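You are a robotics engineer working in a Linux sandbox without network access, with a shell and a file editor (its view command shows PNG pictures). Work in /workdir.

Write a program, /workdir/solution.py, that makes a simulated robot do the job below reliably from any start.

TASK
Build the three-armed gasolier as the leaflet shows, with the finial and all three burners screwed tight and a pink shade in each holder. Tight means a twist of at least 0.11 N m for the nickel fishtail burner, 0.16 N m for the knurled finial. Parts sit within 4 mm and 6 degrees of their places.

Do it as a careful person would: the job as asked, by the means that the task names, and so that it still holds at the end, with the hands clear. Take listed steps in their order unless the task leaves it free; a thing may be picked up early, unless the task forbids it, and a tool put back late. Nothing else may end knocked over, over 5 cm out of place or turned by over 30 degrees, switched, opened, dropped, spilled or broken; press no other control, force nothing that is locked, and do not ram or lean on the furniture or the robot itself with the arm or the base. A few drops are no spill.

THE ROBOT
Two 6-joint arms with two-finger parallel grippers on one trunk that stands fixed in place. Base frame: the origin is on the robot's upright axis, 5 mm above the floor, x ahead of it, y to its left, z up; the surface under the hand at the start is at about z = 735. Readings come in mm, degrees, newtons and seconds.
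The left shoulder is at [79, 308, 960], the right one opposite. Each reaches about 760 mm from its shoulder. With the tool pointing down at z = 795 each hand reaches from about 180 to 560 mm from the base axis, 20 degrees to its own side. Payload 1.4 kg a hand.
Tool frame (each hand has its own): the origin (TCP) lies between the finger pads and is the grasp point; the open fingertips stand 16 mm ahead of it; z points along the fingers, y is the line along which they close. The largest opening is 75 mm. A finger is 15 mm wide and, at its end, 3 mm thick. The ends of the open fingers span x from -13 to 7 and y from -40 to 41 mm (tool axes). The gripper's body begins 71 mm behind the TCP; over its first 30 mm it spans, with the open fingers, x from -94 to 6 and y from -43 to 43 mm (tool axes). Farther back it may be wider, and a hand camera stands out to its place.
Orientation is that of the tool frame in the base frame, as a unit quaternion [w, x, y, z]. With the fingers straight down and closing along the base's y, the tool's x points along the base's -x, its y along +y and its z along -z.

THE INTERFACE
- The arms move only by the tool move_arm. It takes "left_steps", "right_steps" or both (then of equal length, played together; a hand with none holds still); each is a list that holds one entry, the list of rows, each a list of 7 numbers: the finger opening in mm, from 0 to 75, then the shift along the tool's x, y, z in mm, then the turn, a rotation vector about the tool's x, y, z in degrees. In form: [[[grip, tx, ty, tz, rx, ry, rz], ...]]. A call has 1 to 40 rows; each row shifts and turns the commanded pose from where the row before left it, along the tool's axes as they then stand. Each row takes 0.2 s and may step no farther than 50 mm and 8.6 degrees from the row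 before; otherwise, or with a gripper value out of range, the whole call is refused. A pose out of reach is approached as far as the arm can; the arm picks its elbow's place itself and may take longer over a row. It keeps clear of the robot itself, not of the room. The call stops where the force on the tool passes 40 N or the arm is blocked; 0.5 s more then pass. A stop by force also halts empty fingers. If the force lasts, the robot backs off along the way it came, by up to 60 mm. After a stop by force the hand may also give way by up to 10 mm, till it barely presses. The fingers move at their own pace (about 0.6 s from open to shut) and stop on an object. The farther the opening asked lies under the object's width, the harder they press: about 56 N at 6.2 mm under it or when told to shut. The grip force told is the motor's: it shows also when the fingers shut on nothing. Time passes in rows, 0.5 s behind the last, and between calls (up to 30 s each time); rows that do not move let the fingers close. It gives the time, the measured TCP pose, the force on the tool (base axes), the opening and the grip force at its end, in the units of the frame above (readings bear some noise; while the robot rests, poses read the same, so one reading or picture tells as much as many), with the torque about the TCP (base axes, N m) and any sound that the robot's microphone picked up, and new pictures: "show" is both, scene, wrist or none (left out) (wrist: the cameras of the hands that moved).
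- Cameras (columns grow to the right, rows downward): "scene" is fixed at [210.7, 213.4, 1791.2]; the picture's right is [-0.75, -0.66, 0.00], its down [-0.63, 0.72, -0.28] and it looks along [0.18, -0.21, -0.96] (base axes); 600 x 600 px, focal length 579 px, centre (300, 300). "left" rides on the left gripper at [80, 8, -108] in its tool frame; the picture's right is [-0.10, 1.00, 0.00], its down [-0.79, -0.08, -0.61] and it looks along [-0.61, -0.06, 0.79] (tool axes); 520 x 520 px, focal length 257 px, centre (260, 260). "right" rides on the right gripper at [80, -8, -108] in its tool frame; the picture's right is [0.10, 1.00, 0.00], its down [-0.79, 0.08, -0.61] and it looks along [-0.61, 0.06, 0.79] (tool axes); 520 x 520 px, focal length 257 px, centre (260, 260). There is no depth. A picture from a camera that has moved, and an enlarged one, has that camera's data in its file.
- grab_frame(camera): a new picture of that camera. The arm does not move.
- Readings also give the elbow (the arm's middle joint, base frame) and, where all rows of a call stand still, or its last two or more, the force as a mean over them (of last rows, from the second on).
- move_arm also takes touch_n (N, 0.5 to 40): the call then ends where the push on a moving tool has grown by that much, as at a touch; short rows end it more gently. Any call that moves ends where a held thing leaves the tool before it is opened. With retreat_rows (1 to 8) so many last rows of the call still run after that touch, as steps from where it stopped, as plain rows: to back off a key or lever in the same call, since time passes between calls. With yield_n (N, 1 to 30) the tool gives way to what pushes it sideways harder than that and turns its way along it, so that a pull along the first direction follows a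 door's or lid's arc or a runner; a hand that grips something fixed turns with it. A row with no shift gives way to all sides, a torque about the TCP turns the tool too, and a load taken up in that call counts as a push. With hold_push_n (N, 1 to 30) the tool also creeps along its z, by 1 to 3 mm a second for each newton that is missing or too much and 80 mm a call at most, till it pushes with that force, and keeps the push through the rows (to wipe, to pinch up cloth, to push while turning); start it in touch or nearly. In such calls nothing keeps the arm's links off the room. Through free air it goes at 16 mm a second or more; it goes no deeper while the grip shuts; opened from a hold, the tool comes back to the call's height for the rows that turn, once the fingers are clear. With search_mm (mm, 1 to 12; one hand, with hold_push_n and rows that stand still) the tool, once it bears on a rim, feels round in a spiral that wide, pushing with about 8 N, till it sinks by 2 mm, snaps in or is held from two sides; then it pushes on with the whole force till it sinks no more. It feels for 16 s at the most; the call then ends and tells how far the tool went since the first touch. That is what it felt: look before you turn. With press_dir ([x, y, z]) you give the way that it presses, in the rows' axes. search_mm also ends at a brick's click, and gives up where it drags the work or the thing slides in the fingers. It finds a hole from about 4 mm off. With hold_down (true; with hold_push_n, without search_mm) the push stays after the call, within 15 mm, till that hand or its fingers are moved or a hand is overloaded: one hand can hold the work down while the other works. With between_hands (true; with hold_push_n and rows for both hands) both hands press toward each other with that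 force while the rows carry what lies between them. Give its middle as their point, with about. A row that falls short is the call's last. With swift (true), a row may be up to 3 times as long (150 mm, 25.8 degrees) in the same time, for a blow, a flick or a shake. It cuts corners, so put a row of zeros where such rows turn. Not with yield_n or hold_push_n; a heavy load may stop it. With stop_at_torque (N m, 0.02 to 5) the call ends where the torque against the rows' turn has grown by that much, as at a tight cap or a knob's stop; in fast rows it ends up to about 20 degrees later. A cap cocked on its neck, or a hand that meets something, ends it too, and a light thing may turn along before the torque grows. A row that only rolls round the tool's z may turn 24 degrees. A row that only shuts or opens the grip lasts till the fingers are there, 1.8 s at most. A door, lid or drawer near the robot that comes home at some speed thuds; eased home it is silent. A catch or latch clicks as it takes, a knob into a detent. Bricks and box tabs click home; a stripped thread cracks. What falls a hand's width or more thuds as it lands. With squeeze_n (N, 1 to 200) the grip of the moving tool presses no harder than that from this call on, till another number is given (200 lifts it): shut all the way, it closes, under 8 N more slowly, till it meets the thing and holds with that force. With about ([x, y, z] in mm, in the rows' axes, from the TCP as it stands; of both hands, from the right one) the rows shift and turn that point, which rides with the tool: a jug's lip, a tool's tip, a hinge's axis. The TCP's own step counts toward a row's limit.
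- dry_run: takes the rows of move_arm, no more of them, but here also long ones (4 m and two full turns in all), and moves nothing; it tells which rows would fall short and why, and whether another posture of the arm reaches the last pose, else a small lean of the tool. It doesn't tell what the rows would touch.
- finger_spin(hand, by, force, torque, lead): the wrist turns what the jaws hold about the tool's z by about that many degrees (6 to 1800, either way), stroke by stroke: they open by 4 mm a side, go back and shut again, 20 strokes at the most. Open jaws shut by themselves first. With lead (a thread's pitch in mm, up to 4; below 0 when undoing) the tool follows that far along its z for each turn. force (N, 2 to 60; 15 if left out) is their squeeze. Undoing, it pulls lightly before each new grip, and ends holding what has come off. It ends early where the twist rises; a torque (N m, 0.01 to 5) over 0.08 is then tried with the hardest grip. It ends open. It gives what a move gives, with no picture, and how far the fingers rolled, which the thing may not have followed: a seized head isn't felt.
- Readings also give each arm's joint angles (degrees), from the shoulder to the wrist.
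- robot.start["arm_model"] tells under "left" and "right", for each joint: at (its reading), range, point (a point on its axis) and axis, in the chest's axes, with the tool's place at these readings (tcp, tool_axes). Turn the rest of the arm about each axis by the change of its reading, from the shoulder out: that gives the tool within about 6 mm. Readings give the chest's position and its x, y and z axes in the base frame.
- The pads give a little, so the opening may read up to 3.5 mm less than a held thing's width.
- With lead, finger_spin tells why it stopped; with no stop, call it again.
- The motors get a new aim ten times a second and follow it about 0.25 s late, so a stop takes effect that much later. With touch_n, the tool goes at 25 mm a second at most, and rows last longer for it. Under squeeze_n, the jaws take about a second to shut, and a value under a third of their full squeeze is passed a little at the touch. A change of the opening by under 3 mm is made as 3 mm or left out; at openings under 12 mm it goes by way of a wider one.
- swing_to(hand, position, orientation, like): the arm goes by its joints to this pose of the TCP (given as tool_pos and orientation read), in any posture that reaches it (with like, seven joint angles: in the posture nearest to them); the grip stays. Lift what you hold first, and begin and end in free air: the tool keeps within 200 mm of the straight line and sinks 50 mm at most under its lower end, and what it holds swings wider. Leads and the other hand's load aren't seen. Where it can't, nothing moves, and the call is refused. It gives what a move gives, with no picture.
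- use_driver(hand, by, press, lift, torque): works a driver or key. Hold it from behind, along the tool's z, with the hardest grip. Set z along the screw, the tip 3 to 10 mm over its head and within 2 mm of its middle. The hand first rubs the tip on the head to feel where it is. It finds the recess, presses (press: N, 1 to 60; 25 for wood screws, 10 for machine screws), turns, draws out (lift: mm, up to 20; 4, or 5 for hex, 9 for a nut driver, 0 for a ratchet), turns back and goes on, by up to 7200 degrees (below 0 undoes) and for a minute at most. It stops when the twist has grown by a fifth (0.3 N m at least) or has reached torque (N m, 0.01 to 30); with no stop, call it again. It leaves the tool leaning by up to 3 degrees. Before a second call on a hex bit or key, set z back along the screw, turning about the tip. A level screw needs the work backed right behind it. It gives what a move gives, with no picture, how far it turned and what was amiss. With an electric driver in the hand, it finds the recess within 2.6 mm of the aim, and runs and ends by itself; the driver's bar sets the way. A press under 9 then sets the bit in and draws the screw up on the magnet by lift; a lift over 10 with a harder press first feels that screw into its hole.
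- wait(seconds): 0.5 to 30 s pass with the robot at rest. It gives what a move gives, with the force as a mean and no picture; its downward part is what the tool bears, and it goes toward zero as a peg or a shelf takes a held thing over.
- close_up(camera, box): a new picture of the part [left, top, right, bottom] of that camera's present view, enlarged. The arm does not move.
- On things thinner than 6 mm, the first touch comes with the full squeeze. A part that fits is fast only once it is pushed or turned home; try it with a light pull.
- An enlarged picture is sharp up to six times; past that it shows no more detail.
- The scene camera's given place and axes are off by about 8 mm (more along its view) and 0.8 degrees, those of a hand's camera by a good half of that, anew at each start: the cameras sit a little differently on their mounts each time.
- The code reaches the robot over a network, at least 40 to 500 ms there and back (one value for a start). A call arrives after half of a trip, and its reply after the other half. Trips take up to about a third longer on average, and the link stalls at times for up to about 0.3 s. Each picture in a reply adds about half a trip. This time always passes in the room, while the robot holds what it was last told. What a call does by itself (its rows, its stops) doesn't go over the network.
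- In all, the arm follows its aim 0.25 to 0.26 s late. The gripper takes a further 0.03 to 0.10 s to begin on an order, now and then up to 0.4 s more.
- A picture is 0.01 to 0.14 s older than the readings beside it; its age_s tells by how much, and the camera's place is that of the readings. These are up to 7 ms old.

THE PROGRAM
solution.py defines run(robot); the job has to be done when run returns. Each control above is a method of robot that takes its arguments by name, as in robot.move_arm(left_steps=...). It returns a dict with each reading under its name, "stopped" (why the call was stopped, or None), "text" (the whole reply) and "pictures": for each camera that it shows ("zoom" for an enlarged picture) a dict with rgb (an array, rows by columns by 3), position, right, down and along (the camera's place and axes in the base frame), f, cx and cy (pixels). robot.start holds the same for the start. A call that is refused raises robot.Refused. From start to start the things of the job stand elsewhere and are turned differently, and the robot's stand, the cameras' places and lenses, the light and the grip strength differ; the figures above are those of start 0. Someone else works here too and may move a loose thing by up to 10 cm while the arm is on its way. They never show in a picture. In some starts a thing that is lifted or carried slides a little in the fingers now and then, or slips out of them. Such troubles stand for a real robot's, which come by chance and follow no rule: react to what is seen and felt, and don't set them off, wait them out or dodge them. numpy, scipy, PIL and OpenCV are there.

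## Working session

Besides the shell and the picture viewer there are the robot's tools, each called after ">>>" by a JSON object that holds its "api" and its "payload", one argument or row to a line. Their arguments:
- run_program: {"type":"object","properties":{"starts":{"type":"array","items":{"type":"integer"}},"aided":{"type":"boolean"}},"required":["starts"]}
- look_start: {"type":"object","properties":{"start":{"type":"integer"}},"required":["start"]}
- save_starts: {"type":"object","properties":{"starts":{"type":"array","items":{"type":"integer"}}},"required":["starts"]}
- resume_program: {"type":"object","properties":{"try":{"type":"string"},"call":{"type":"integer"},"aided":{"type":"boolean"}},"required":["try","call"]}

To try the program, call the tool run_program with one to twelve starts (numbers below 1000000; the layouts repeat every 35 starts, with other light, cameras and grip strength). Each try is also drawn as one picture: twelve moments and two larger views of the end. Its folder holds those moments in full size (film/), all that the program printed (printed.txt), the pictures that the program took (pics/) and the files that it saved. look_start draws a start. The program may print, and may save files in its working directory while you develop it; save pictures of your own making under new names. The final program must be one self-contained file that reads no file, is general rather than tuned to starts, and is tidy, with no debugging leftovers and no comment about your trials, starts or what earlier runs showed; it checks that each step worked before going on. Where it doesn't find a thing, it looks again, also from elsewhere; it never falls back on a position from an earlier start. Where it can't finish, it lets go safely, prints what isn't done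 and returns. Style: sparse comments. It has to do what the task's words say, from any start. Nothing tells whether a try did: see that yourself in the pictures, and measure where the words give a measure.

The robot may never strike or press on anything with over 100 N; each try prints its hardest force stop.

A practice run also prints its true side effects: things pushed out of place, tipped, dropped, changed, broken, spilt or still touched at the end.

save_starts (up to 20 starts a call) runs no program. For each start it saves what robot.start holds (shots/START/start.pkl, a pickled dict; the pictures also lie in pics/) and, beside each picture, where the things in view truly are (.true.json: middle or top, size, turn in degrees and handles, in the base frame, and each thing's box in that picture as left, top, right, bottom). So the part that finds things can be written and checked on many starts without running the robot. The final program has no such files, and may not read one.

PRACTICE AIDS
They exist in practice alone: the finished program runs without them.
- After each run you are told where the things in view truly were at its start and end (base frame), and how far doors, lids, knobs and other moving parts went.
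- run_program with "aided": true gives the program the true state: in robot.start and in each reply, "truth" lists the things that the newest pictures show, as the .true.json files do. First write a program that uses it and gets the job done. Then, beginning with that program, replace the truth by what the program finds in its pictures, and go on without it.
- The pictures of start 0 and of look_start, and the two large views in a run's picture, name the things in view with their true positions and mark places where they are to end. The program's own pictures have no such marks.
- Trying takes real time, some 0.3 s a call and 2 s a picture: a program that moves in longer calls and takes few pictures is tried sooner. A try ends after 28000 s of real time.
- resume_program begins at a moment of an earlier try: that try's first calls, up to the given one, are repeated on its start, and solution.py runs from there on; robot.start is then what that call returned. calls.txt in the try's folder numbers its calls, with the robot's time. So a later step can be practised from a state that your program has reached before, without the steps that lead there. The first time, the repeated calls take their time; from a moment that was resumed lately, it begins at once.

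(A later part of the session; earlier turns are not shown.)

View /workdir/tmp/m.png

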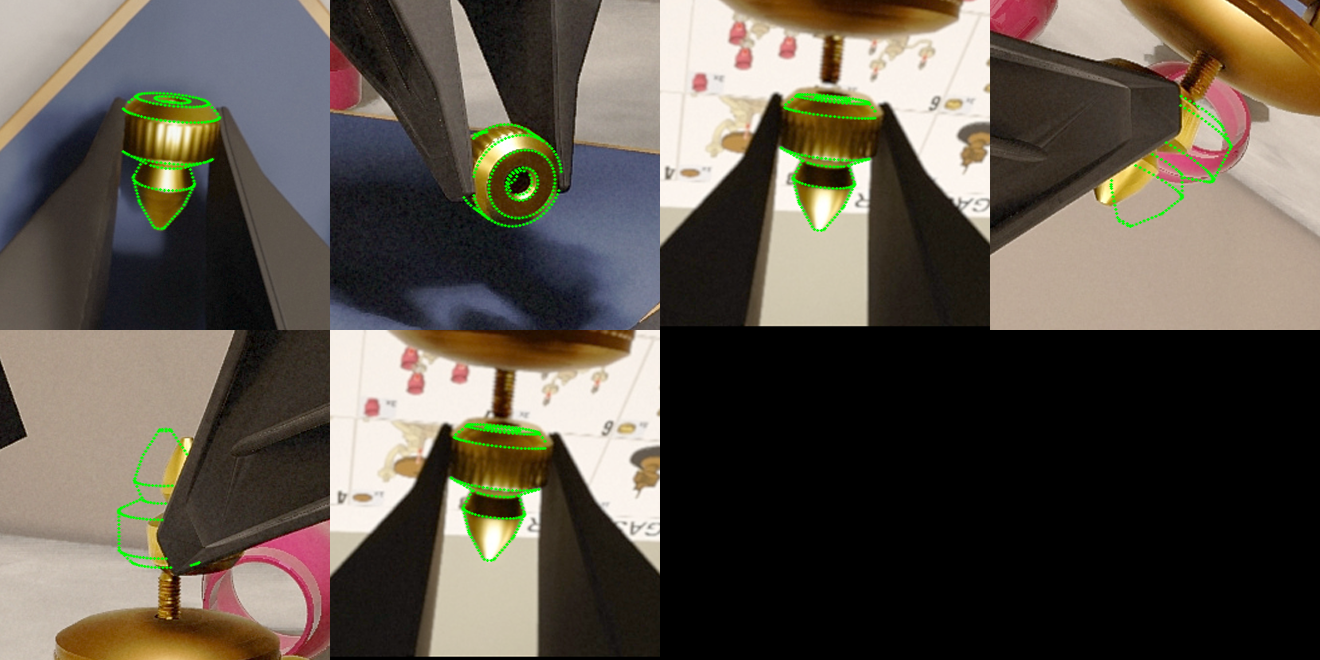

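```bash
cd /workdir && wc -l src/*.py && cat src/head.py src/kin.py src/shapes.py src/parts.py
```

```text
   117 src/dev.py
    55 src/dev0.py
    25 src/e1.py
     9 src/e10.py
    25 src/e11.py
    11 src/e12.py
     9 src/e2.py
    16 src/e3.py
    57 src/e4.py
    29 src/e5.py
    28 src/e6.py
    12 src/e7.py
    21 src/e8.py
    24 src/e9.py
     7 src/full.py
    19 src/head.py
   103 src/kin.py
   331 src/motion.py
   122 src/parts.py
    46 src/parts0.py
   218 src/plan.py
   178 src/shapes.py
   250 src/skills.py
   215 src/task.py
   144 src/vision.py
   661 src/weights.py
   652 src/world.py
  3384 total
"""Builds the three-armed gasolier: arms, hub cover, finial, holders, burners, shades."""
import base64
import lzma
import struct
from collections import namedtuple
from contextlib import suppress
from copy import copy
from functools import cached_property, lru_cache
from itertools import islice

import cv2
import numpy as np
from numpy.lib.stride_tricks import sliding_window_view
from scipy.linalg import block_diag
from scipy.spatial import ConvexHull, cKDTree
from scipy.spatial.distance import cdist
from scipy.spatial.transform import Rotation
from scipy.special import softmax

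import numpy as np
from scipy.spatial.transform import Rotation

HANDS = ('left', 'right')
SIDE = {'left': 1.0, 'right': -1.0}
UP = np.array([0.0, 0.0, 1.0])
Q_LOW = np.array([-148.0, -88.0, 2.0, -88.0, 2.0, -118.0])
Q_HIGH = np.array([148.0, 118.0, 175.0, 88.0, 178.0, 118.0])
UPPER_ARM, FOREARM, WRIST_LINK, FOREARM_BEND = 264.0, 252.25, 74.0, 13.76
WRIST_IN_TOOL = np.array([-44.0, 0.0, -166.3])


def unit(v):
    v = np.asarray(v, float)
    return v / (np.linalg.norm(v, axis=-1, keepdims=True) + 1e-12)


def rot(vec_deg):
    return Rotation.from_rotvec(np.radians(vec_deg)).as_matrix()


def rotvec(R):
    return np.degrees(Rotation.from_matrix(R).as_rotvec())


def pose(R=None, p=(0, 0, 0)):
    T = np.eye(4)
    if R is not None:
        T[:3, :3] = R
    T[:3, 3] = p
    return T


def inv(T):
    return pose(T[:3, :3].T, -T[:3, :3].T @ T[:3, 3])


def apply(T, points):
    points = np.asarray(points, float)
    if T.ndim == 2:
        return points @ T[:3, :3].T + T[:3, 3]
    return points @ T[:, :3, :3].transpose(0, 2, 1) + T[:, None, :3, 3]


def raised(T, by):
    return pose(None, by * UP) @ T


def wrap(a):
    return (a + 180.0) % 360.0 - 180.0


def tool_rotation(heading, pitch=0.0, lean=0.0):
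    """Fingers down, body toward heading; pitch swings the fingertips toward heading."""
    return rot([0, 0, heading]) @ rot([lean, 0, 0]) @ rot([0, -pitch, 0]) @ np.diag([-1.0, 1.0, -1.0])


def arm_frames(hand, q):
    """Joint points, joint axes and the tool's pose, for one set of joint angles or many."""
    s = SIDE[hand]
    q = np.moveaxis(np.radians(q), -1, 0)[..., None]
    out = np.cos(q[0]) * [1, 0, 0] - s * np.sin(q[0]) * [0, 1, 0]
    side = out[..., [1, 0, 2]] * [-1, 1, 0]
    link = lambda angle: out * np.sin(angle) + UP * np.cos(angle)
    base = [60.0, 300.0 * s, 960.0] + 0 * out
    shoulder = base + 20.0 * out
    elbow = shoulder + UPPER_ARM * link(q[1])
    knuckle = elbow + FOREARM * link(q[1] + q[2] - np.radians(FOREARM_BEND))
    down, ahead = link(q[1] + q[2] + q[3]), link(q[1] + q[2] + q[3] - np.pi / 2)
    wrist = knuckle + WRIST_LINK * down
    b, c = s * (q[4] - np.pi / 2), -s * q[5]
    z, y = down * np.cos(b) + side * np.sin(b), side * np.cos(b) - down * np.sin(b)
    T = np.zeros(out.shape[:-1] + (4, 4))
    T[..., :3, :3] = np.stack([y * np.sin(c) - ahead * np.cos(c), y * np.cos(c) + ahead * np.sin(c), z], -1)
    T[..., :3, 3], T[..., 3, 3] = wrist - T[..., :3, :3] @ WRIST_IN_TOOL, 1.0
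    points = np.stack([base, shoulder, elbow, knuckle, wrist, wrist], -2)
    return points, np.stack([0 * out - s * UP, side, side, side, s * ahead, -s * z], -2), T


def joints_for(hand, T, error=0.0):
    """Joint angles (elbow up) for one tool pose or many, and the degrees left to the nearest limit."""
    s = SIDE[hand]
    R, deg = T[..., :3, :3], np.degrees
    w = T[..., :3, 3] + R @ WRIST_IN_TOOL - [60.0, 300.0 * s, 960.0]
    a = np.arctan2(w[..., 1], w[..., 0])
    ca, sa = np.cos(a), np.sin(a)
    outward = R[..., 0, :] * ca[..., None] + R[..., 1, :] * sa[..., None]
    across = R[..., 1, 2] * ca - R[..., 0, 2] * sa
    pitch = np.arctan2(outward[..., 2], R[..., 2, 2]) % (2 * np.pi)
    ahead = R[..., 2, :] * np.sin(pitch)[..., None] - outward * np.cos(pitch)[..., None]
    roll = np.arctan2(ahead[..., 1], -ahead[..., 0])
    radius = np.hypot(w[..., 0], w[..., 1])
    r = radius - 20.0 - WRIST_LINK * np.sin(pitch)
    h = w[..., 2] - WRIST_LINK * np.cos(pitch)
    cos_bend = (r * r + h * h - UPPER_ARM ** 2 - FOREARM ** 2) / (2 * UPPER_ARM * FOREARM)
    bend = np.arccos(np.clip(cos_bend, -1, 1))
    q1 = deg(np.arctan2(r, h) - np.arctan2(FOREARM * np.sin(bend), UPPER_ARM + FOREARM * np.cos(bend)))
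    q2 = deg(bend) + FOREARM_BEND
    q = np.stack([-s * deg(a), q1, q2, wrap(deg(pitch) - q1 - q2),
                  90 + s * deg(np.arcsin(np.clip(across, -1, 1))), -s * deg(roll)], -1)
    margin = np.minimum(q - error - Q_LOW, Q_HIGH - q + error).min(-1)
    margin = np.minimum(margin, np.where(cos_bend < 1, (deg(bend) - 12) / 2, -6 - 100 * (cos_bend - 1)))
    return q, np.minimum(margin, (radius - 60) / 5)
import cv2
from functools import lru_cache
from scipy.spatial import ConvexHull


def along(a, b, spacing):
    a, b = np.asarray(a, float), np.asarray(b, float)
    n = int(round(np.linalg.norm(b - a) / spacing))
    return a + (b - a) * (np.arange(n)[:, None] + 0.5) / max(n, 1)


class FlatField:
    """Signed distance to a polygon, or distance to a line, as a table."""
    CELL = 0.125

    def __init__(self, points, filled):
        self.low = points.min(0) - 12
        self.size = ((points.max(0) + 12 - self.low) / self.CELL).astype(int)
        image = np.ones(self.size[::-1], np.uint8)
        line = [np.round((points - self.low) / self.CELL * 16).astype(np.int32)]
        if filled:
            cv2.fillPoly(image, line, 0, shift=4)
        else:
            cv2.polylines(image, line, False, 0, shift=4)
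        self.table = (cv2.distanceTransform(image, cv2.DIST_L2, 0)
                      - cv2.distanceTransform(1 - image, cv2.DIST_L2, 0) + 1.0 - image) * self.CELL

    def __call__(self, a, b):
        a, b = (a - self.low[0]) / self.CELL, (b - self.low[1]) / self.CELL
        i, j = np.clip(a, 0, self.size[0] - 1), np.clip(b, 0, self.size[1] - 1)
        return self.table[(j + 0.5).astype(int), (i + 0.5).astype(int)] + self.CELL * np.hypot(a - i, b - j)


class Solid:
    """Creases are rows of: point, tangent, the two faces' normals, sharp, convex."""
    creases = np.zeros((0, 14))

    def edges(self, eye):
        c = self.creases
        sight = unit(eye - c[:, :3])
        a, b = (sight * c[:, 6:9]).sum(1), (sight * c[:, 9:12]).sum(1)
        outline = (a * b < 0) & (c[:, 13] > 0)
        keep = outline | ((c[:, 12] > 0) & (a > 0.05) & (b > 0.05))
        return np.column_stack([c[:, :6], unit(c[:, 6:9] + c[:, 9:12]), outline])[keep]


class Lathe(Solid):
    """A profile of (radius, height) pairs, running outward and up the outside, turned about the upright."""

    def __init__(self, profile, x=0.0, spacing=1.2):
        self.profile = p = np.array(profile, float).reshape(-1, 2)
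        self.centre = np.array([x, 0.0, 0.0])
        self.field = FlatField(np.where(p[:, :1] > 0, p, p - [6, 0]), True)
        way = unit(np.roll(p, -1, 0) - p)
        normal = way[:, ::-1] * [1, -1]
        creases, flanks = [], []
        for i, (r, z) in enumerate(p):
            after = p[(i + 1) % len(p)]
            if normal[i, 0] > 0.05:
                flanks += [[*s, *normal[i]] for s in along(p[i], after, spacing)]
            if r > 0:
                n = int(2 * np.pi * r / (spacing * max(1.0, r / 12) ** 0.6))
                a = np.arange(n) * 2 * np.pi / n
                out = np.column_stack([np.cos(a), np.sin(a), 0 * a])
                turn = way[i - 1, 0] * way[i, 1] - way[i - 1, 1] * way[i, 0]
                creases.append(np.column_stack(
                    [self.centre + r * out + z * UP, np.cross(UP, out)]
                    + [normal[k, 0] * out + normal[k, 1] * UP for k in (i - 1, i)]
                    + [np.full(n, way[i - 1] @ way[i] < 0.84), np.full(n, turn > 0)]))
        self.creases, self.flanks = np.vstack(creases), np.array(flanks)
        self.corners = self.creases[:, :3]

    def distance(self, x):
        return self.field(np.hypot(x[..., 0] - self.centre[0], x[..., 1]), x[..., 2])

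    def edges(self, eye):
        e = eye - self.centre
        r, z, nr, nz = self.flanks.T
        cos = (nr * r + nz * (z - e[2])) / (nr * np.hypot(e[0], e[1]) + 1e-9)
        seen = np.abs(cos) < 0.999
        r, z, nr, nz = np.tile(self.flanks[seen], (2, 1)).T[..., None]
        a = np.arctan2(e[1], e[0]) + np.r_[np.arccos(cos[seen]), -np.arccos(cos[seen])]
        out = np.column_stack([np.cos(a), np.sin(a), 0 * a])
        flanks = np.column_stack([self.centre + r * out + z * UP, nr * UP - nz * out, nr * out + nz * UP, 1 + 0 * a])
        return np.vstack([super().edges(eye), flanks])


class Hull(Solid):
    """The convex hull of some points; hollow makes it a recess in the shape's other solids."""

    def __init__(self, points, spacing=1.2, hollow=False):
        self.corners, self.hollow = np.array(points, float), hollow
        hull = ConvexHull(self.corners)
        self.planes = np.unique(hull.equations.round(5), axis=0)
        normals, creases = hull.equations[:, :3] * (-1 if hollow else 1), []
        for i, others in enumerate(hull.neighbors):
            for j in others[others > i]:
                if normals[i] @ normals[j] < 0.9999:
                    a, b = self.corners[np.intersect1d(hull.simplices[i], hull.simplices[j])]
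                    pair = [UP if hollow and normals[k, 2] < -0.99 else normals[k] for k in (i, j)]
                    convex = not hollow or min(normals[i, 2], normals[j, 2]) < -0.99
                    creases += [[*s, *unit(b - a), *pair[0], *pair[1], pair[0] @ pair[1] < 0.84, convex]
                                for s in along(a, b, spacing)]
        self.creases = np.array(creases).reshape(-1, 14)

    def distance(self, x):
        return (self.planes[:, :3] @ x.reshape(-1, 3).T + self.planes[:, 3:]).max(0).reshape(x.shape[:-1])


class Tube(Solid):
    """A round tube along a line of (x, z) pairs."""

    def __init__(self, line, radius):
        line, self.radius = np.array(line, float).reshape(-1, 2), radius
        self.field = FlatField(line, False)
        self.middle = np.insert(np.vstack([along(a, b, 1.5) for a, b in zip(line, line[1:])]), 1, 0, 1)
        self.way = unit(np.gradient(self.middle, axis=0))
        self.corners = np.vstack([self.middle + radius * d for d in np.vstack([np.eye(3), -np.eye(3)])])

    def distance(self, x):
        return np.hypot(self.field(x[..., 0], x[..., 2]), x[..., 1]) - self.radius

    def edges(self, eye):
        out = np.cross(self.way, unit(eye - self.middle))
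        keep = np.linalg.norm(out, axis=1) > 0.3
        return np.vstack([np.column_stack([self.middle + self.radius * n, self.way, n, keep])[keep]
                          for n in (unit(out), -unit(out))])


def slab(*levels, T=np.eye(4)):
    """Corners of rectangles given as (half x, half y, z)."""
    return apply(T, [(i * x, j * y, z) for x, y, z in levels for i in (-1, 1) for j in (-1, 1)])


class Shape:
    def __init__(self, solids):
        self.solids = [s for s in solids if not getattr(s, 'hollow', False)]
        self.hollows = [s for s in solids if s not in self.solids]
        corners = np.vstack([s.corners for s in self.solids])
        self.corners = corners[ConvexHull(corners).vertices]
        self.low, self.high = corners.min(0), corners.max(0)
        self.middle = (self.low + self.high) / 2
        self.radius = np.linalg.norm(corners - self.middle, axis=1).max()

    def distance(self, x):
        d = np.min([s.distance(x) for s in self.solids], 0)
        for s in self.hollows:
            d = np.maximum(d, -np.minimum(s.distance(x), s.distance(x - UP)))
        return d

    def edges(self, eye):
        """Rows of point, tangent, outward normal and whether it is an outline, as seen from eye."""
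        e = np.vstack([s.edges(eye) for s in self.solids + self.hollows])
        return e[self.distance(e[:, :3] + 0.5 * e[:, 6:9]) > 0.1]

    def hit(self, start, way, length):
        """How far each ray runs before it meets the shape; inf where it does not."""
        start = np.broadcast_to(start, way.shape)
        a, b = (self.low - start) / (way + 1e-12), (self.high - start) / (way + 1e-12)
        t, end = np.maximum(np.minimum(a, b).max(1), 0), np.minimum(np.maximum(a, b).min(1), length)
        found, live = np.full(len(way), np.inf), np.flatnonzero(t < end)
        while len(live):
            steps = t[live, None] + 0.6 * np.arange(1 if len(live) > 2000 else 5)
            d = self.distance(start[live, None] + steps[..., None] * way[live, None])
            met = d.min(1) < 0
            found[live[met]] = t[live[met]]
            t[live] = steps[:, -1] + np.maximum(0.9 * d[:, -1], 0.6)
            live = live[~met & (t[live] < end[live])]
        return found

    @lru_cache(None)
    def skin(self, spacing):
        """Points spread over the surface."""
        axes = [np.arange(a - 1, b + 2, max(2.0, self.radius / 50)) for a, b in zip(self.low, self.high)]
        x = np.stack(np.meshgrid(*axes), -1).reshape(-1, 3)
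        x = np.vstack([self.corners] + [s.creases[:, :3] for s in self.solids] + [x])
        x = x[np.abs(self.distance(x) + 0.6) < 1.05]
        return x[np.unique(np.round(x / spacing), axis=0, return_index=True)[1]]


# ---- The parts and the gripper, in mm. Each part has its origin at the middle of its underside.

SOCKET_OUT, SOCKET_FLOOR, SOCKET_TOP, ROD_TOP = 20.0, 67.1, 91.1, 133.6
STUD_OUT, STUD_FLOOR, STUD_TOP, BLOCK_TOP = 84.65, 42.2, 55.1, 38.7
HOLDER_FLOOR, COVER_TOP, BOARD_TOP, BOARDS_APART = 3.05, 14.9, 9.0, 571.0
SOCKETS = [pose(rot([0, 0, a])) @ pose(None, (SOCKET_OUT, 0, SOCKET_FLOOR)) for a in (0, 120, 240)]
COUNT = {'stand': 1, 'arm': 3, 'cover': 1, 'finial': 1, 'holder': 3, 'burner': 3, 'shade': 3}


def stand_solids():
    solids = [Lathe([0, 0, 62.2, 0, 62, 4.7, 51.1, 12.3, 30, 15, 30.1, 17.8, 16, 22, 11, 25, 15, 30.6, 16.8, 37.5,
                     15.2, 44.6, 10.5, 50.9, 23.5, 59, 31.8, 60.9, 31.9, 67, 12.3, 67, 12.5, 91, 2.75, 91.1,
                     2.7, 132.2, 1.7, ROD_TOP, 0, ROD_TOP], spacing=1.5)]
    depth = SOCKET_TOP - SOCKET_FLOOR
    for T in SOCKETS:
        solids += [Hull(slab((9.5, 9.5, 0), (9.5, 9.5, depth), T=T), 1.5),
                   Hull(slab((6.3, 6.3, depth), (5.2, 5.2, depth - 1.4), T=T), 1.5, hollow=True),
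                   Hull(slab((5.2, 5.2, 0), (5.2, 5.2, depth - 1.4), T=T), 1.5, hollow=True)]
    return solids


def board_solids():
    return [Hull(slab((145, 135, 0), (145, 135, BOARD_TOP - 0.4)), 8),
            Hull(slab((140.2, 130.2, 1), (140.2, 130.2, BOARD_TOP)), 8)]


RACK_SOCKETS = Shape([Hull(slab((12.1, 12.1, 8), (12.1, 12.1, 27.2), T=pose(None, (x, 50, 0))), 2.5)
                      for x in (-95, -25, 45)])
SHAPES = {
    'stand': Shape(stand_solids()),
    'nipple': Shape([Hull(slab((18, 5, 4), (18, 5, 15), T=pose(None, (64, 0, 0))), np.inf)]),
    'arm': Shape([
        Lathe([0, 29.5, 5.2, 30, 9, 35.9, 10.75, 38, 11.05, STUD_FLOOR, 3.85, 42.5, 3.9, 52.6, 2.95, STUD_TOP,
               0, STUD_TOP], STUD_OUT),
        Hull(slab((7.27, 7.27, 24), (7.27, 7.27, BLOCK_TOP))),
        Hull(slab((4.2, 4.2, 0), (4.97, 4.97, 0.7), (4.97, 4.97, 25))),
        Tube([7, 31.4, 28, 31.55, 33.1, 30.05, 37.1, 26.55, 46.6, 12.55, 50.5, 9.3, 55.6, 7.75, 72.8, 7.9,
              78.8, 9.6, 83.3, 14.25, 84.8, 19.85, 84.8, 30], 4.35)]),
    'cover': Shape([Lathe([3.2, 0, 28.9, 0, 29, 8.15, 22.6, 12.3, 10.4, 14.3, 3.15, COVER_TOP])]),
    'finial': Shape([Lathe([0, 10, 3.1, 10, 3.2, 1.15, 4.3, 0, 8.95, 0, 12, 3, 12, 13.05, 5.85, 16.05, 7.95, 21,
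                            5.85, 27.2, 1.45, 34, 0, 34], spacing=1.0)]),
    'holder': Shape([Lathe([5.15, 0, 22, 0, 24.25, 2.6, 25.55, 15.15, 22.8, 15.25, 21.65, 13.4, 21.7, HOLDER_FLOOR,
                            4.15, HOLDER_FLOOR])]),
    'burner': Shape([Lathe([0, 10, 4.15, 10, 4.25, 1.15, 5.3, 0, 8.55, 0, 9.2, 11.8, 9.9, 16.3, 9.85, 24.8, 9.65, 27,
                            4.5, 29.2, 4.05, 35.2, 2.65, 37.05, 0, 37.05], spacing=1.0)]),
    'shade': Shape([Lathe([18.6, 0, 19.8, 0, 20.95, 0.9, 21.1, 14.4, 24.95, 20.4, 28.45, 31.9, 28.5, 44.4, 26.15, 55.5,
                           26.4, 63.8, 29.05, 68.2, 26.45, 68.2, 24.2, 62.4, 23.55, 54.7, 25.7, 43, 25.7, 32,
                           22.5, 20.5, 18.6, 13.9])]),
    'board': Shape(board_solids()),
    'rack': Shape(board_solids() + RACK_SOCKETS.solids),
    'leaflet': Shape([Hull([(x + d, y, z) for x, z in ((0, 0), (148, 265)) for y in (-210, 210) for d in (0, 3)], 8),
                      Hull([(x, y, z) for x, z in ((3, 0), (193, 0), (120, 205)) for y in (-170, 170)], np.inf)]),
}

# Sections of a finger: z, then its span in x, then its span in y from the gripping face.
FINGER_SECTIONS = [(15.5, -5.5, 5.8, 0.05, 2.9), (-9.6, -28, 6.2, 0.6, 7), (-26, -48, 6.9, 1.2, 12.7),
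                   (-41, -69, 7.4, 1, 18.8), (-46, -94, 7.4, 1, 20.7), (-60, -94, 7.4, 1, 24)]


def finger_shape(side):
    rings = [[(x, side * y, s[0]) for x in s[1:3] for y in s[3:]] for s in FINGER_SECTIONS]
    return Shape([Hull(a + b, 1.0 if i < 3 else 6.0) for i, (a, b) in enumerate(zip(rings, rings[1:]))])


def camera_mount(hand):
    s = SIDE[hand]
    return pose(rot([0, 0, 5.7 * s]) @ rot([0, -37.6, 0]) @ rot([0, 0, 90]), (80, 8 * s, -108))


def palm_shape(hand):
    y = 8 * SIDE[hand]
    return Shape([Hull(slab((51, 44, -56), (51, 44, -77), T=pose(None, (-44, 0, 0))), 6),
                  Lathe([0, -197, 30, -197, 30, -75, 0, -75], -44, 6),
                  Hull(slab((11, 14, -75), (11, 14, -104), T=pose(None, (-84, 0, 0))), 6),
                  Hull(slab((11, 11, -21), (11, 11, 1), T=camera_mount(hand)), 6),
                  Hull([(x, y * (x > 0) + a, b - 117) for x in (-16, 80) for a in (-4, 4) for b in (-4, 4)], 6)])


FINGERS = {side: finger_shape(side) for side in (1, -1)}
PALMS = {hand: palm_shape(hand) for hand in HANDS}


def crate(x, y, z):
    return Shape([Hull([(a, b, c) for a in x for b in y for c in z], np.inf)])


PLATE = crate((-137, 163), (-440, 440), (800, 859))
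TRUNK = [crate((-150, 180), (-457, 457), (788, 874)), crate((-75, 15), (-45, 45), (859, 1800))] + [
    crate((0, 128), (232 * s, 368 * s), (859, 990)) for s in (1, -1)]
# What else stands on the table, and the wall, counted from midway between the two boards.
TABLE_EDGE = -190.0
FURNITURE = [crate((-900, 900), (-700, -622), (0, 900)), crate((98, 265), (430, 600), (0, 25)),
             crate((108, 255), (442, 590), (0, 230)), crate((312, 480), (418, 600), (0, 260)),
             crate((310, 480), (-590, -420), (0, 30)), crate((345, 440), (-590, -455), (0, 330))]


@lru_cache(None)
def gripper_balls(hand):
    """Balls that cover a gripper with some room to spare: centre, radius, and the finger that each rides on."""
    balls, sections = [], np.array(FINGER_SECTIONS)[::-1].T
    for z in (14, 10, 4.5, -2, -9.6, -18, -28, -40, -54):
        back, front, inner, outer = (np.interp(z, sections[0], row) for row in sections[1:])
        r = (outer - inner) / 2
        balls += [(x, s * (inner + r), z, r + 0.03 * (14 - z), s) for s in (1, -1)
                  for x in np.linspace(back + 0.8 * r, front - 0.8 * r, 3 if z > 0 else 5)]
    balls += [(x, y, -67, 17, 0) for x in (-83, -57, -31, -5) for y in (-32, 0, 32)]
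    balls += [(-44, 0, z, 36, 0) for z in (-100, -135, -170, -185)] + [(-82, 0, -92, 21, 0)]
    balls += [(x, 0.1 * x * SIDE[hand], -117, 12, 0) for x in (5, 25, 45, 65)]
    return np.array(balls + [(*apply(camera_mount(hand), (0, 0, -10)), 23, 0)])


def link_balls(hand, points, axes):
    """Centres and radii of balls that cover an arm, from its joint points and axes."""
    _, shoulder, elbow, knuckle, wrist, _ = np.moveaxis(points, -2, 0)
    ahead = SIDE[hand] * axes[..., 4, :]
    balls = [(shoulder + (elbow - shoulder) * t, 48) for t in np.linspace(0, 1, 7)]
    balls += [(elbow + (knuckle - elbow) * t + np.cross(axes[..., 1, :], unit(knuckle - elbow)) * 48 * (1 - t), 42)
              for t in np.linspace(0.1, 1, 7)]
    balls += [(wrist + 68 * ahead, 43), ((wrist + knuckle) / 2 + 35 * ahead, 38)]
    return np.stack([b[0] for b in balls], -2), np.array([b[1] for b in balls], float)
```

```bash
cd /workdir && cat src/vision.py
```

```text
# ---- Pictures. A small convolutional net tells which pixels show which part; edges then give its pose.

CLASSES = ('none', 'stand', 'arm', 'holder', 'cover', 'burner', 'finial', 'shade', 'board', 'leaflet')
NET_SCALE = 1.3  # pixels to the mm at which the net sees best


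@lru_cache(None)
def net_layers():
    raw, layers = lzma.decompress(base64.b85decode(''.join(NET_WEIGHTS.split()))), []
    while raw:
        rows, columns, step = struct.unpack_from('<HHf', raw)
        bias = np.frombuffer(raw, '<f2', columns, 8).astype('f4')
        weights = np.frombuffer(raw, 'i1', rows * columns, 8 + 2 * columns).reshape(rows, columns)
        layers.append((weights.astype('f4') * step, bias))
        raw = raw[8 + (rows + 2) * columns:]
    return layers


def run_net(rgb):
    """For every 4 x 4 pixels: the share of each class, then how far up and how far out on its part it lies."""
    layers = iter(net_layers())

    def convolve(x):
        weights, bias = next(layers)
        x = sliding_window_view(np.pad(x, ((1, 1), (1, 1), (0, 0))), (3, 3, x.shape[2]))
        return np.maximum(x.reshape(-1, len(weights)) @ weights + bias, 0).reshape(*x.shape[:2], -1)

    def quarters(x):
        return [x[i::2, j::2] for i in (0, 1) for j in (0, 1)]

    def normed(x):
        return x / np.sqrt((x * x).mean(-1, keepdims=True) + 0.1)

    size, levels = len(rgb), []
    x = (cv2.log(np.pad(rgb, ((0, -size % 32), (0, -size % 32), (0, 0))).astype('f4') + 20) - 4.5) * 1.7
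    x = convolve(np.dstack(quarters(x)))
    for depth in (2, 2, 2, 1):
        x = normed(np.max(quarters(x), 0))
        for _ in range(depth):
            x = convolve(x)
        levels.append(x)
    for level in levels[2::-1]:
        x = convolve(normed(level + cv2.resize(x, None, fx=2, fy=2)))
    weights, bias = next(layers)
    x = x[:size // 4, :size // 4] @ weights + bias
    return np.dstack([softmax(x[..., :-2], -1), x[..., -2:]])


def part_coordinates(kind, x):
    shape = SHAPES[kind]
    width = SHAPES['nipple' if kind == 'stand' else kind].high[0]
    out = (x[..., 0] - shape.low[0]) / (width - shape.low[0]) if kind == 'arm' else np.hypot(*x.T[:2]).T / width
    return 2 * np.stack([x[..., 2] / shape.high[2], out], -1) - 1


def turning(a, b):
    """The least rotation that takes direction a to direction b."""
    axis = np.cross(a, b) + [1e-9, 0, 0]
    return rot(unit(axis * 1e6) * np.degrees(np.arctan2(np.linalg.norm(axis), np.dot(a, b))))


def sample(image, pixels):
    pixels = pixels.astype('f4')
    return cv2.remap(image, pixels[..., 0], pixels[..., 1], cv2.INTER_LINEAR, borderMode=cv2.BORDER_REPLICATE)


class Picture:
    def __init__(self, rgb, f, centre):
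        self.rgb, self.f, self.centre, self.size = rgb, f, np.asarray(centre, float), len(rgb)
        self.levels, self.blurs = {}, {}

    def pixels(self, X):
        return X[..., :2] / np.maximum(X[..., 2:], 1) * self.f + self.centre

    def shows(self, X):
        return (X[..., 2] > 20) & (np.abs(self.pixels(X) - self.size / 2).max(-1) < self.size * 0.49)

    def rays(self, pixels):
        return unit(np.insert(pixels - self.centre, 2, self.f, -1))

    def at(self, f):
        """This picture, resized to about that focal length."""
        size = int(self.size * 1.5 ** np.clip(np.round(np.log(f / self.f) / np.log(1.5)), -5, 1))
        if size != self.size and size not in self.levels:
            k = size / self.size
            rgb = cv2.resize(self.rgb, (size, size), interpolation=cv2.INTER_AREA if k < 1 else cv2.INTER_LINEAR)
            self.levels[size] = Picture(rgb, self.f * k, (self.centre + 0.5) * k - 0.5)
        return self.levels.get(size, self)

    @cached_property
    def cells(self):
        return np.ascontiguousarray(run_net(self.rgb).transpose(2, 0, 1))

    def mask(self, kind):
        return self.cells[CLASSES.index(kind.replace('rack', 'board'))]

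    def read(self, cells, X):
        return sample(cells, (self.pixels(X.reshape(len(X), -1, 3)) - 1.5) / 4).reshape(X.shape[:-1])

    @cached_property
    def logs(self):
        return cv2.log(cv2.GaussianBlur(self.rgb.astype('f4'), (0, 0), 0.9) + 30)

    @cached_property
    def grain(self):
        """The direction of the edge at each pixel, as the cosine and sine of twice its angle."""
        gx, gy = cv2.Sobel(self.logs, -1, 1, 0), cv2.Sobel(self.logs, -1, 0, 1)
        xx, yy, xy = (cv2.transform(a, np.ones((1, 3))) for a in (gx * gx, gy * gy, gx * gy))
        return np.dstack([xx - yy, 2 * xy]) / (xx + yy + 0.15)[..., None]

    def agreement(self, pixels, normals, blur):
        if blur not in self.blurs:
            self.blurs[blur] = cv2.GaussianBlur(self.grain, (0, 0), blur)
        g, (x, y) = sample(self.blurs[blur], pixels), normals.T
        return g[..., 0] * (x * x - y * y) + g[..., 1] * 2 * x * y

    def project_edges(self, M, edges):
        """Pixels and outward normals of a thing's edges, and how a shift in its own frame moves them."""
        X, R = apply(M, edges[:, :3]), M[:3, :3]
        u = self.pixels(X)
        n = unit(self.pixels(X + 0.01 * edges[:, 3:6] @ R.T) - u)[:, ::-1] * [1, -1]
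        n[((self.pixels(X + 0.01 * edges[:, 6:9] @ R.T) - u) * n).sum(1) < 0] *= -1
        return u, n, np.column_stack([n, -(n * X[:, :2]).sum(1) / X[:, 2]]) * (self.f / X[:, 2:]) @ R

    def nearest_edges(self, u, n, reach):
        """How far along each normal the likeliest edge lies, and how surely."""
        d = np.arange(-int(1.5 * reach) - 4, int(1.5 * reach) + 5)
        line = sum(sample(self.logs, (u + a * n[:, ::-1] * [1, -1])[:, None] + d[:, None] * n[:, None])
                   for a in (-2, 0, 2))
        slope = np.linalg.norm(line[:, 2:] - line[:, :-2], axis=2) / 3
        a, b, c = slope[:, :-2], slope[:, 1:-1], slope[:, 2:]
        peak = (b > a) & (b >= c) & (b > 0.03) & (b > 0.4 * cv2.dilate(slope, np.ones((1, 7)))[:, 1:-1])
        offset = d[2:-2] + np.where(peak, 0.5 * (a - c) / np.minimum(a - 2 * b + c, -1e-9), 0)
        weight = peak * b / (b + 0.1) * np.exp(-1.1 * (offset / reach) ** 2)
        return offset[np.arange(len(u)), weight.argmax(1)], weight.max(1) ** 2 / (weight.sum(1) + 0.1)

    def mask_edges(self, kind, u, n, reach):
        """How far along each normal the mask of that kind ends, and how surely."""
        d = np.linspace(-reach, reach, 60)
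        inside = np.cumsum(sample(self.mask(kind), (u[:, None] + d[:, None] * n[:, None] - 1.5) / 4) - 0.5, 1)
        most = inside.max(1)
        return d[inside.argmax(1)] + reach / 60, np.clip(np.minimum(most, most - inside[:, -1]) / 2, 0, 1)
```

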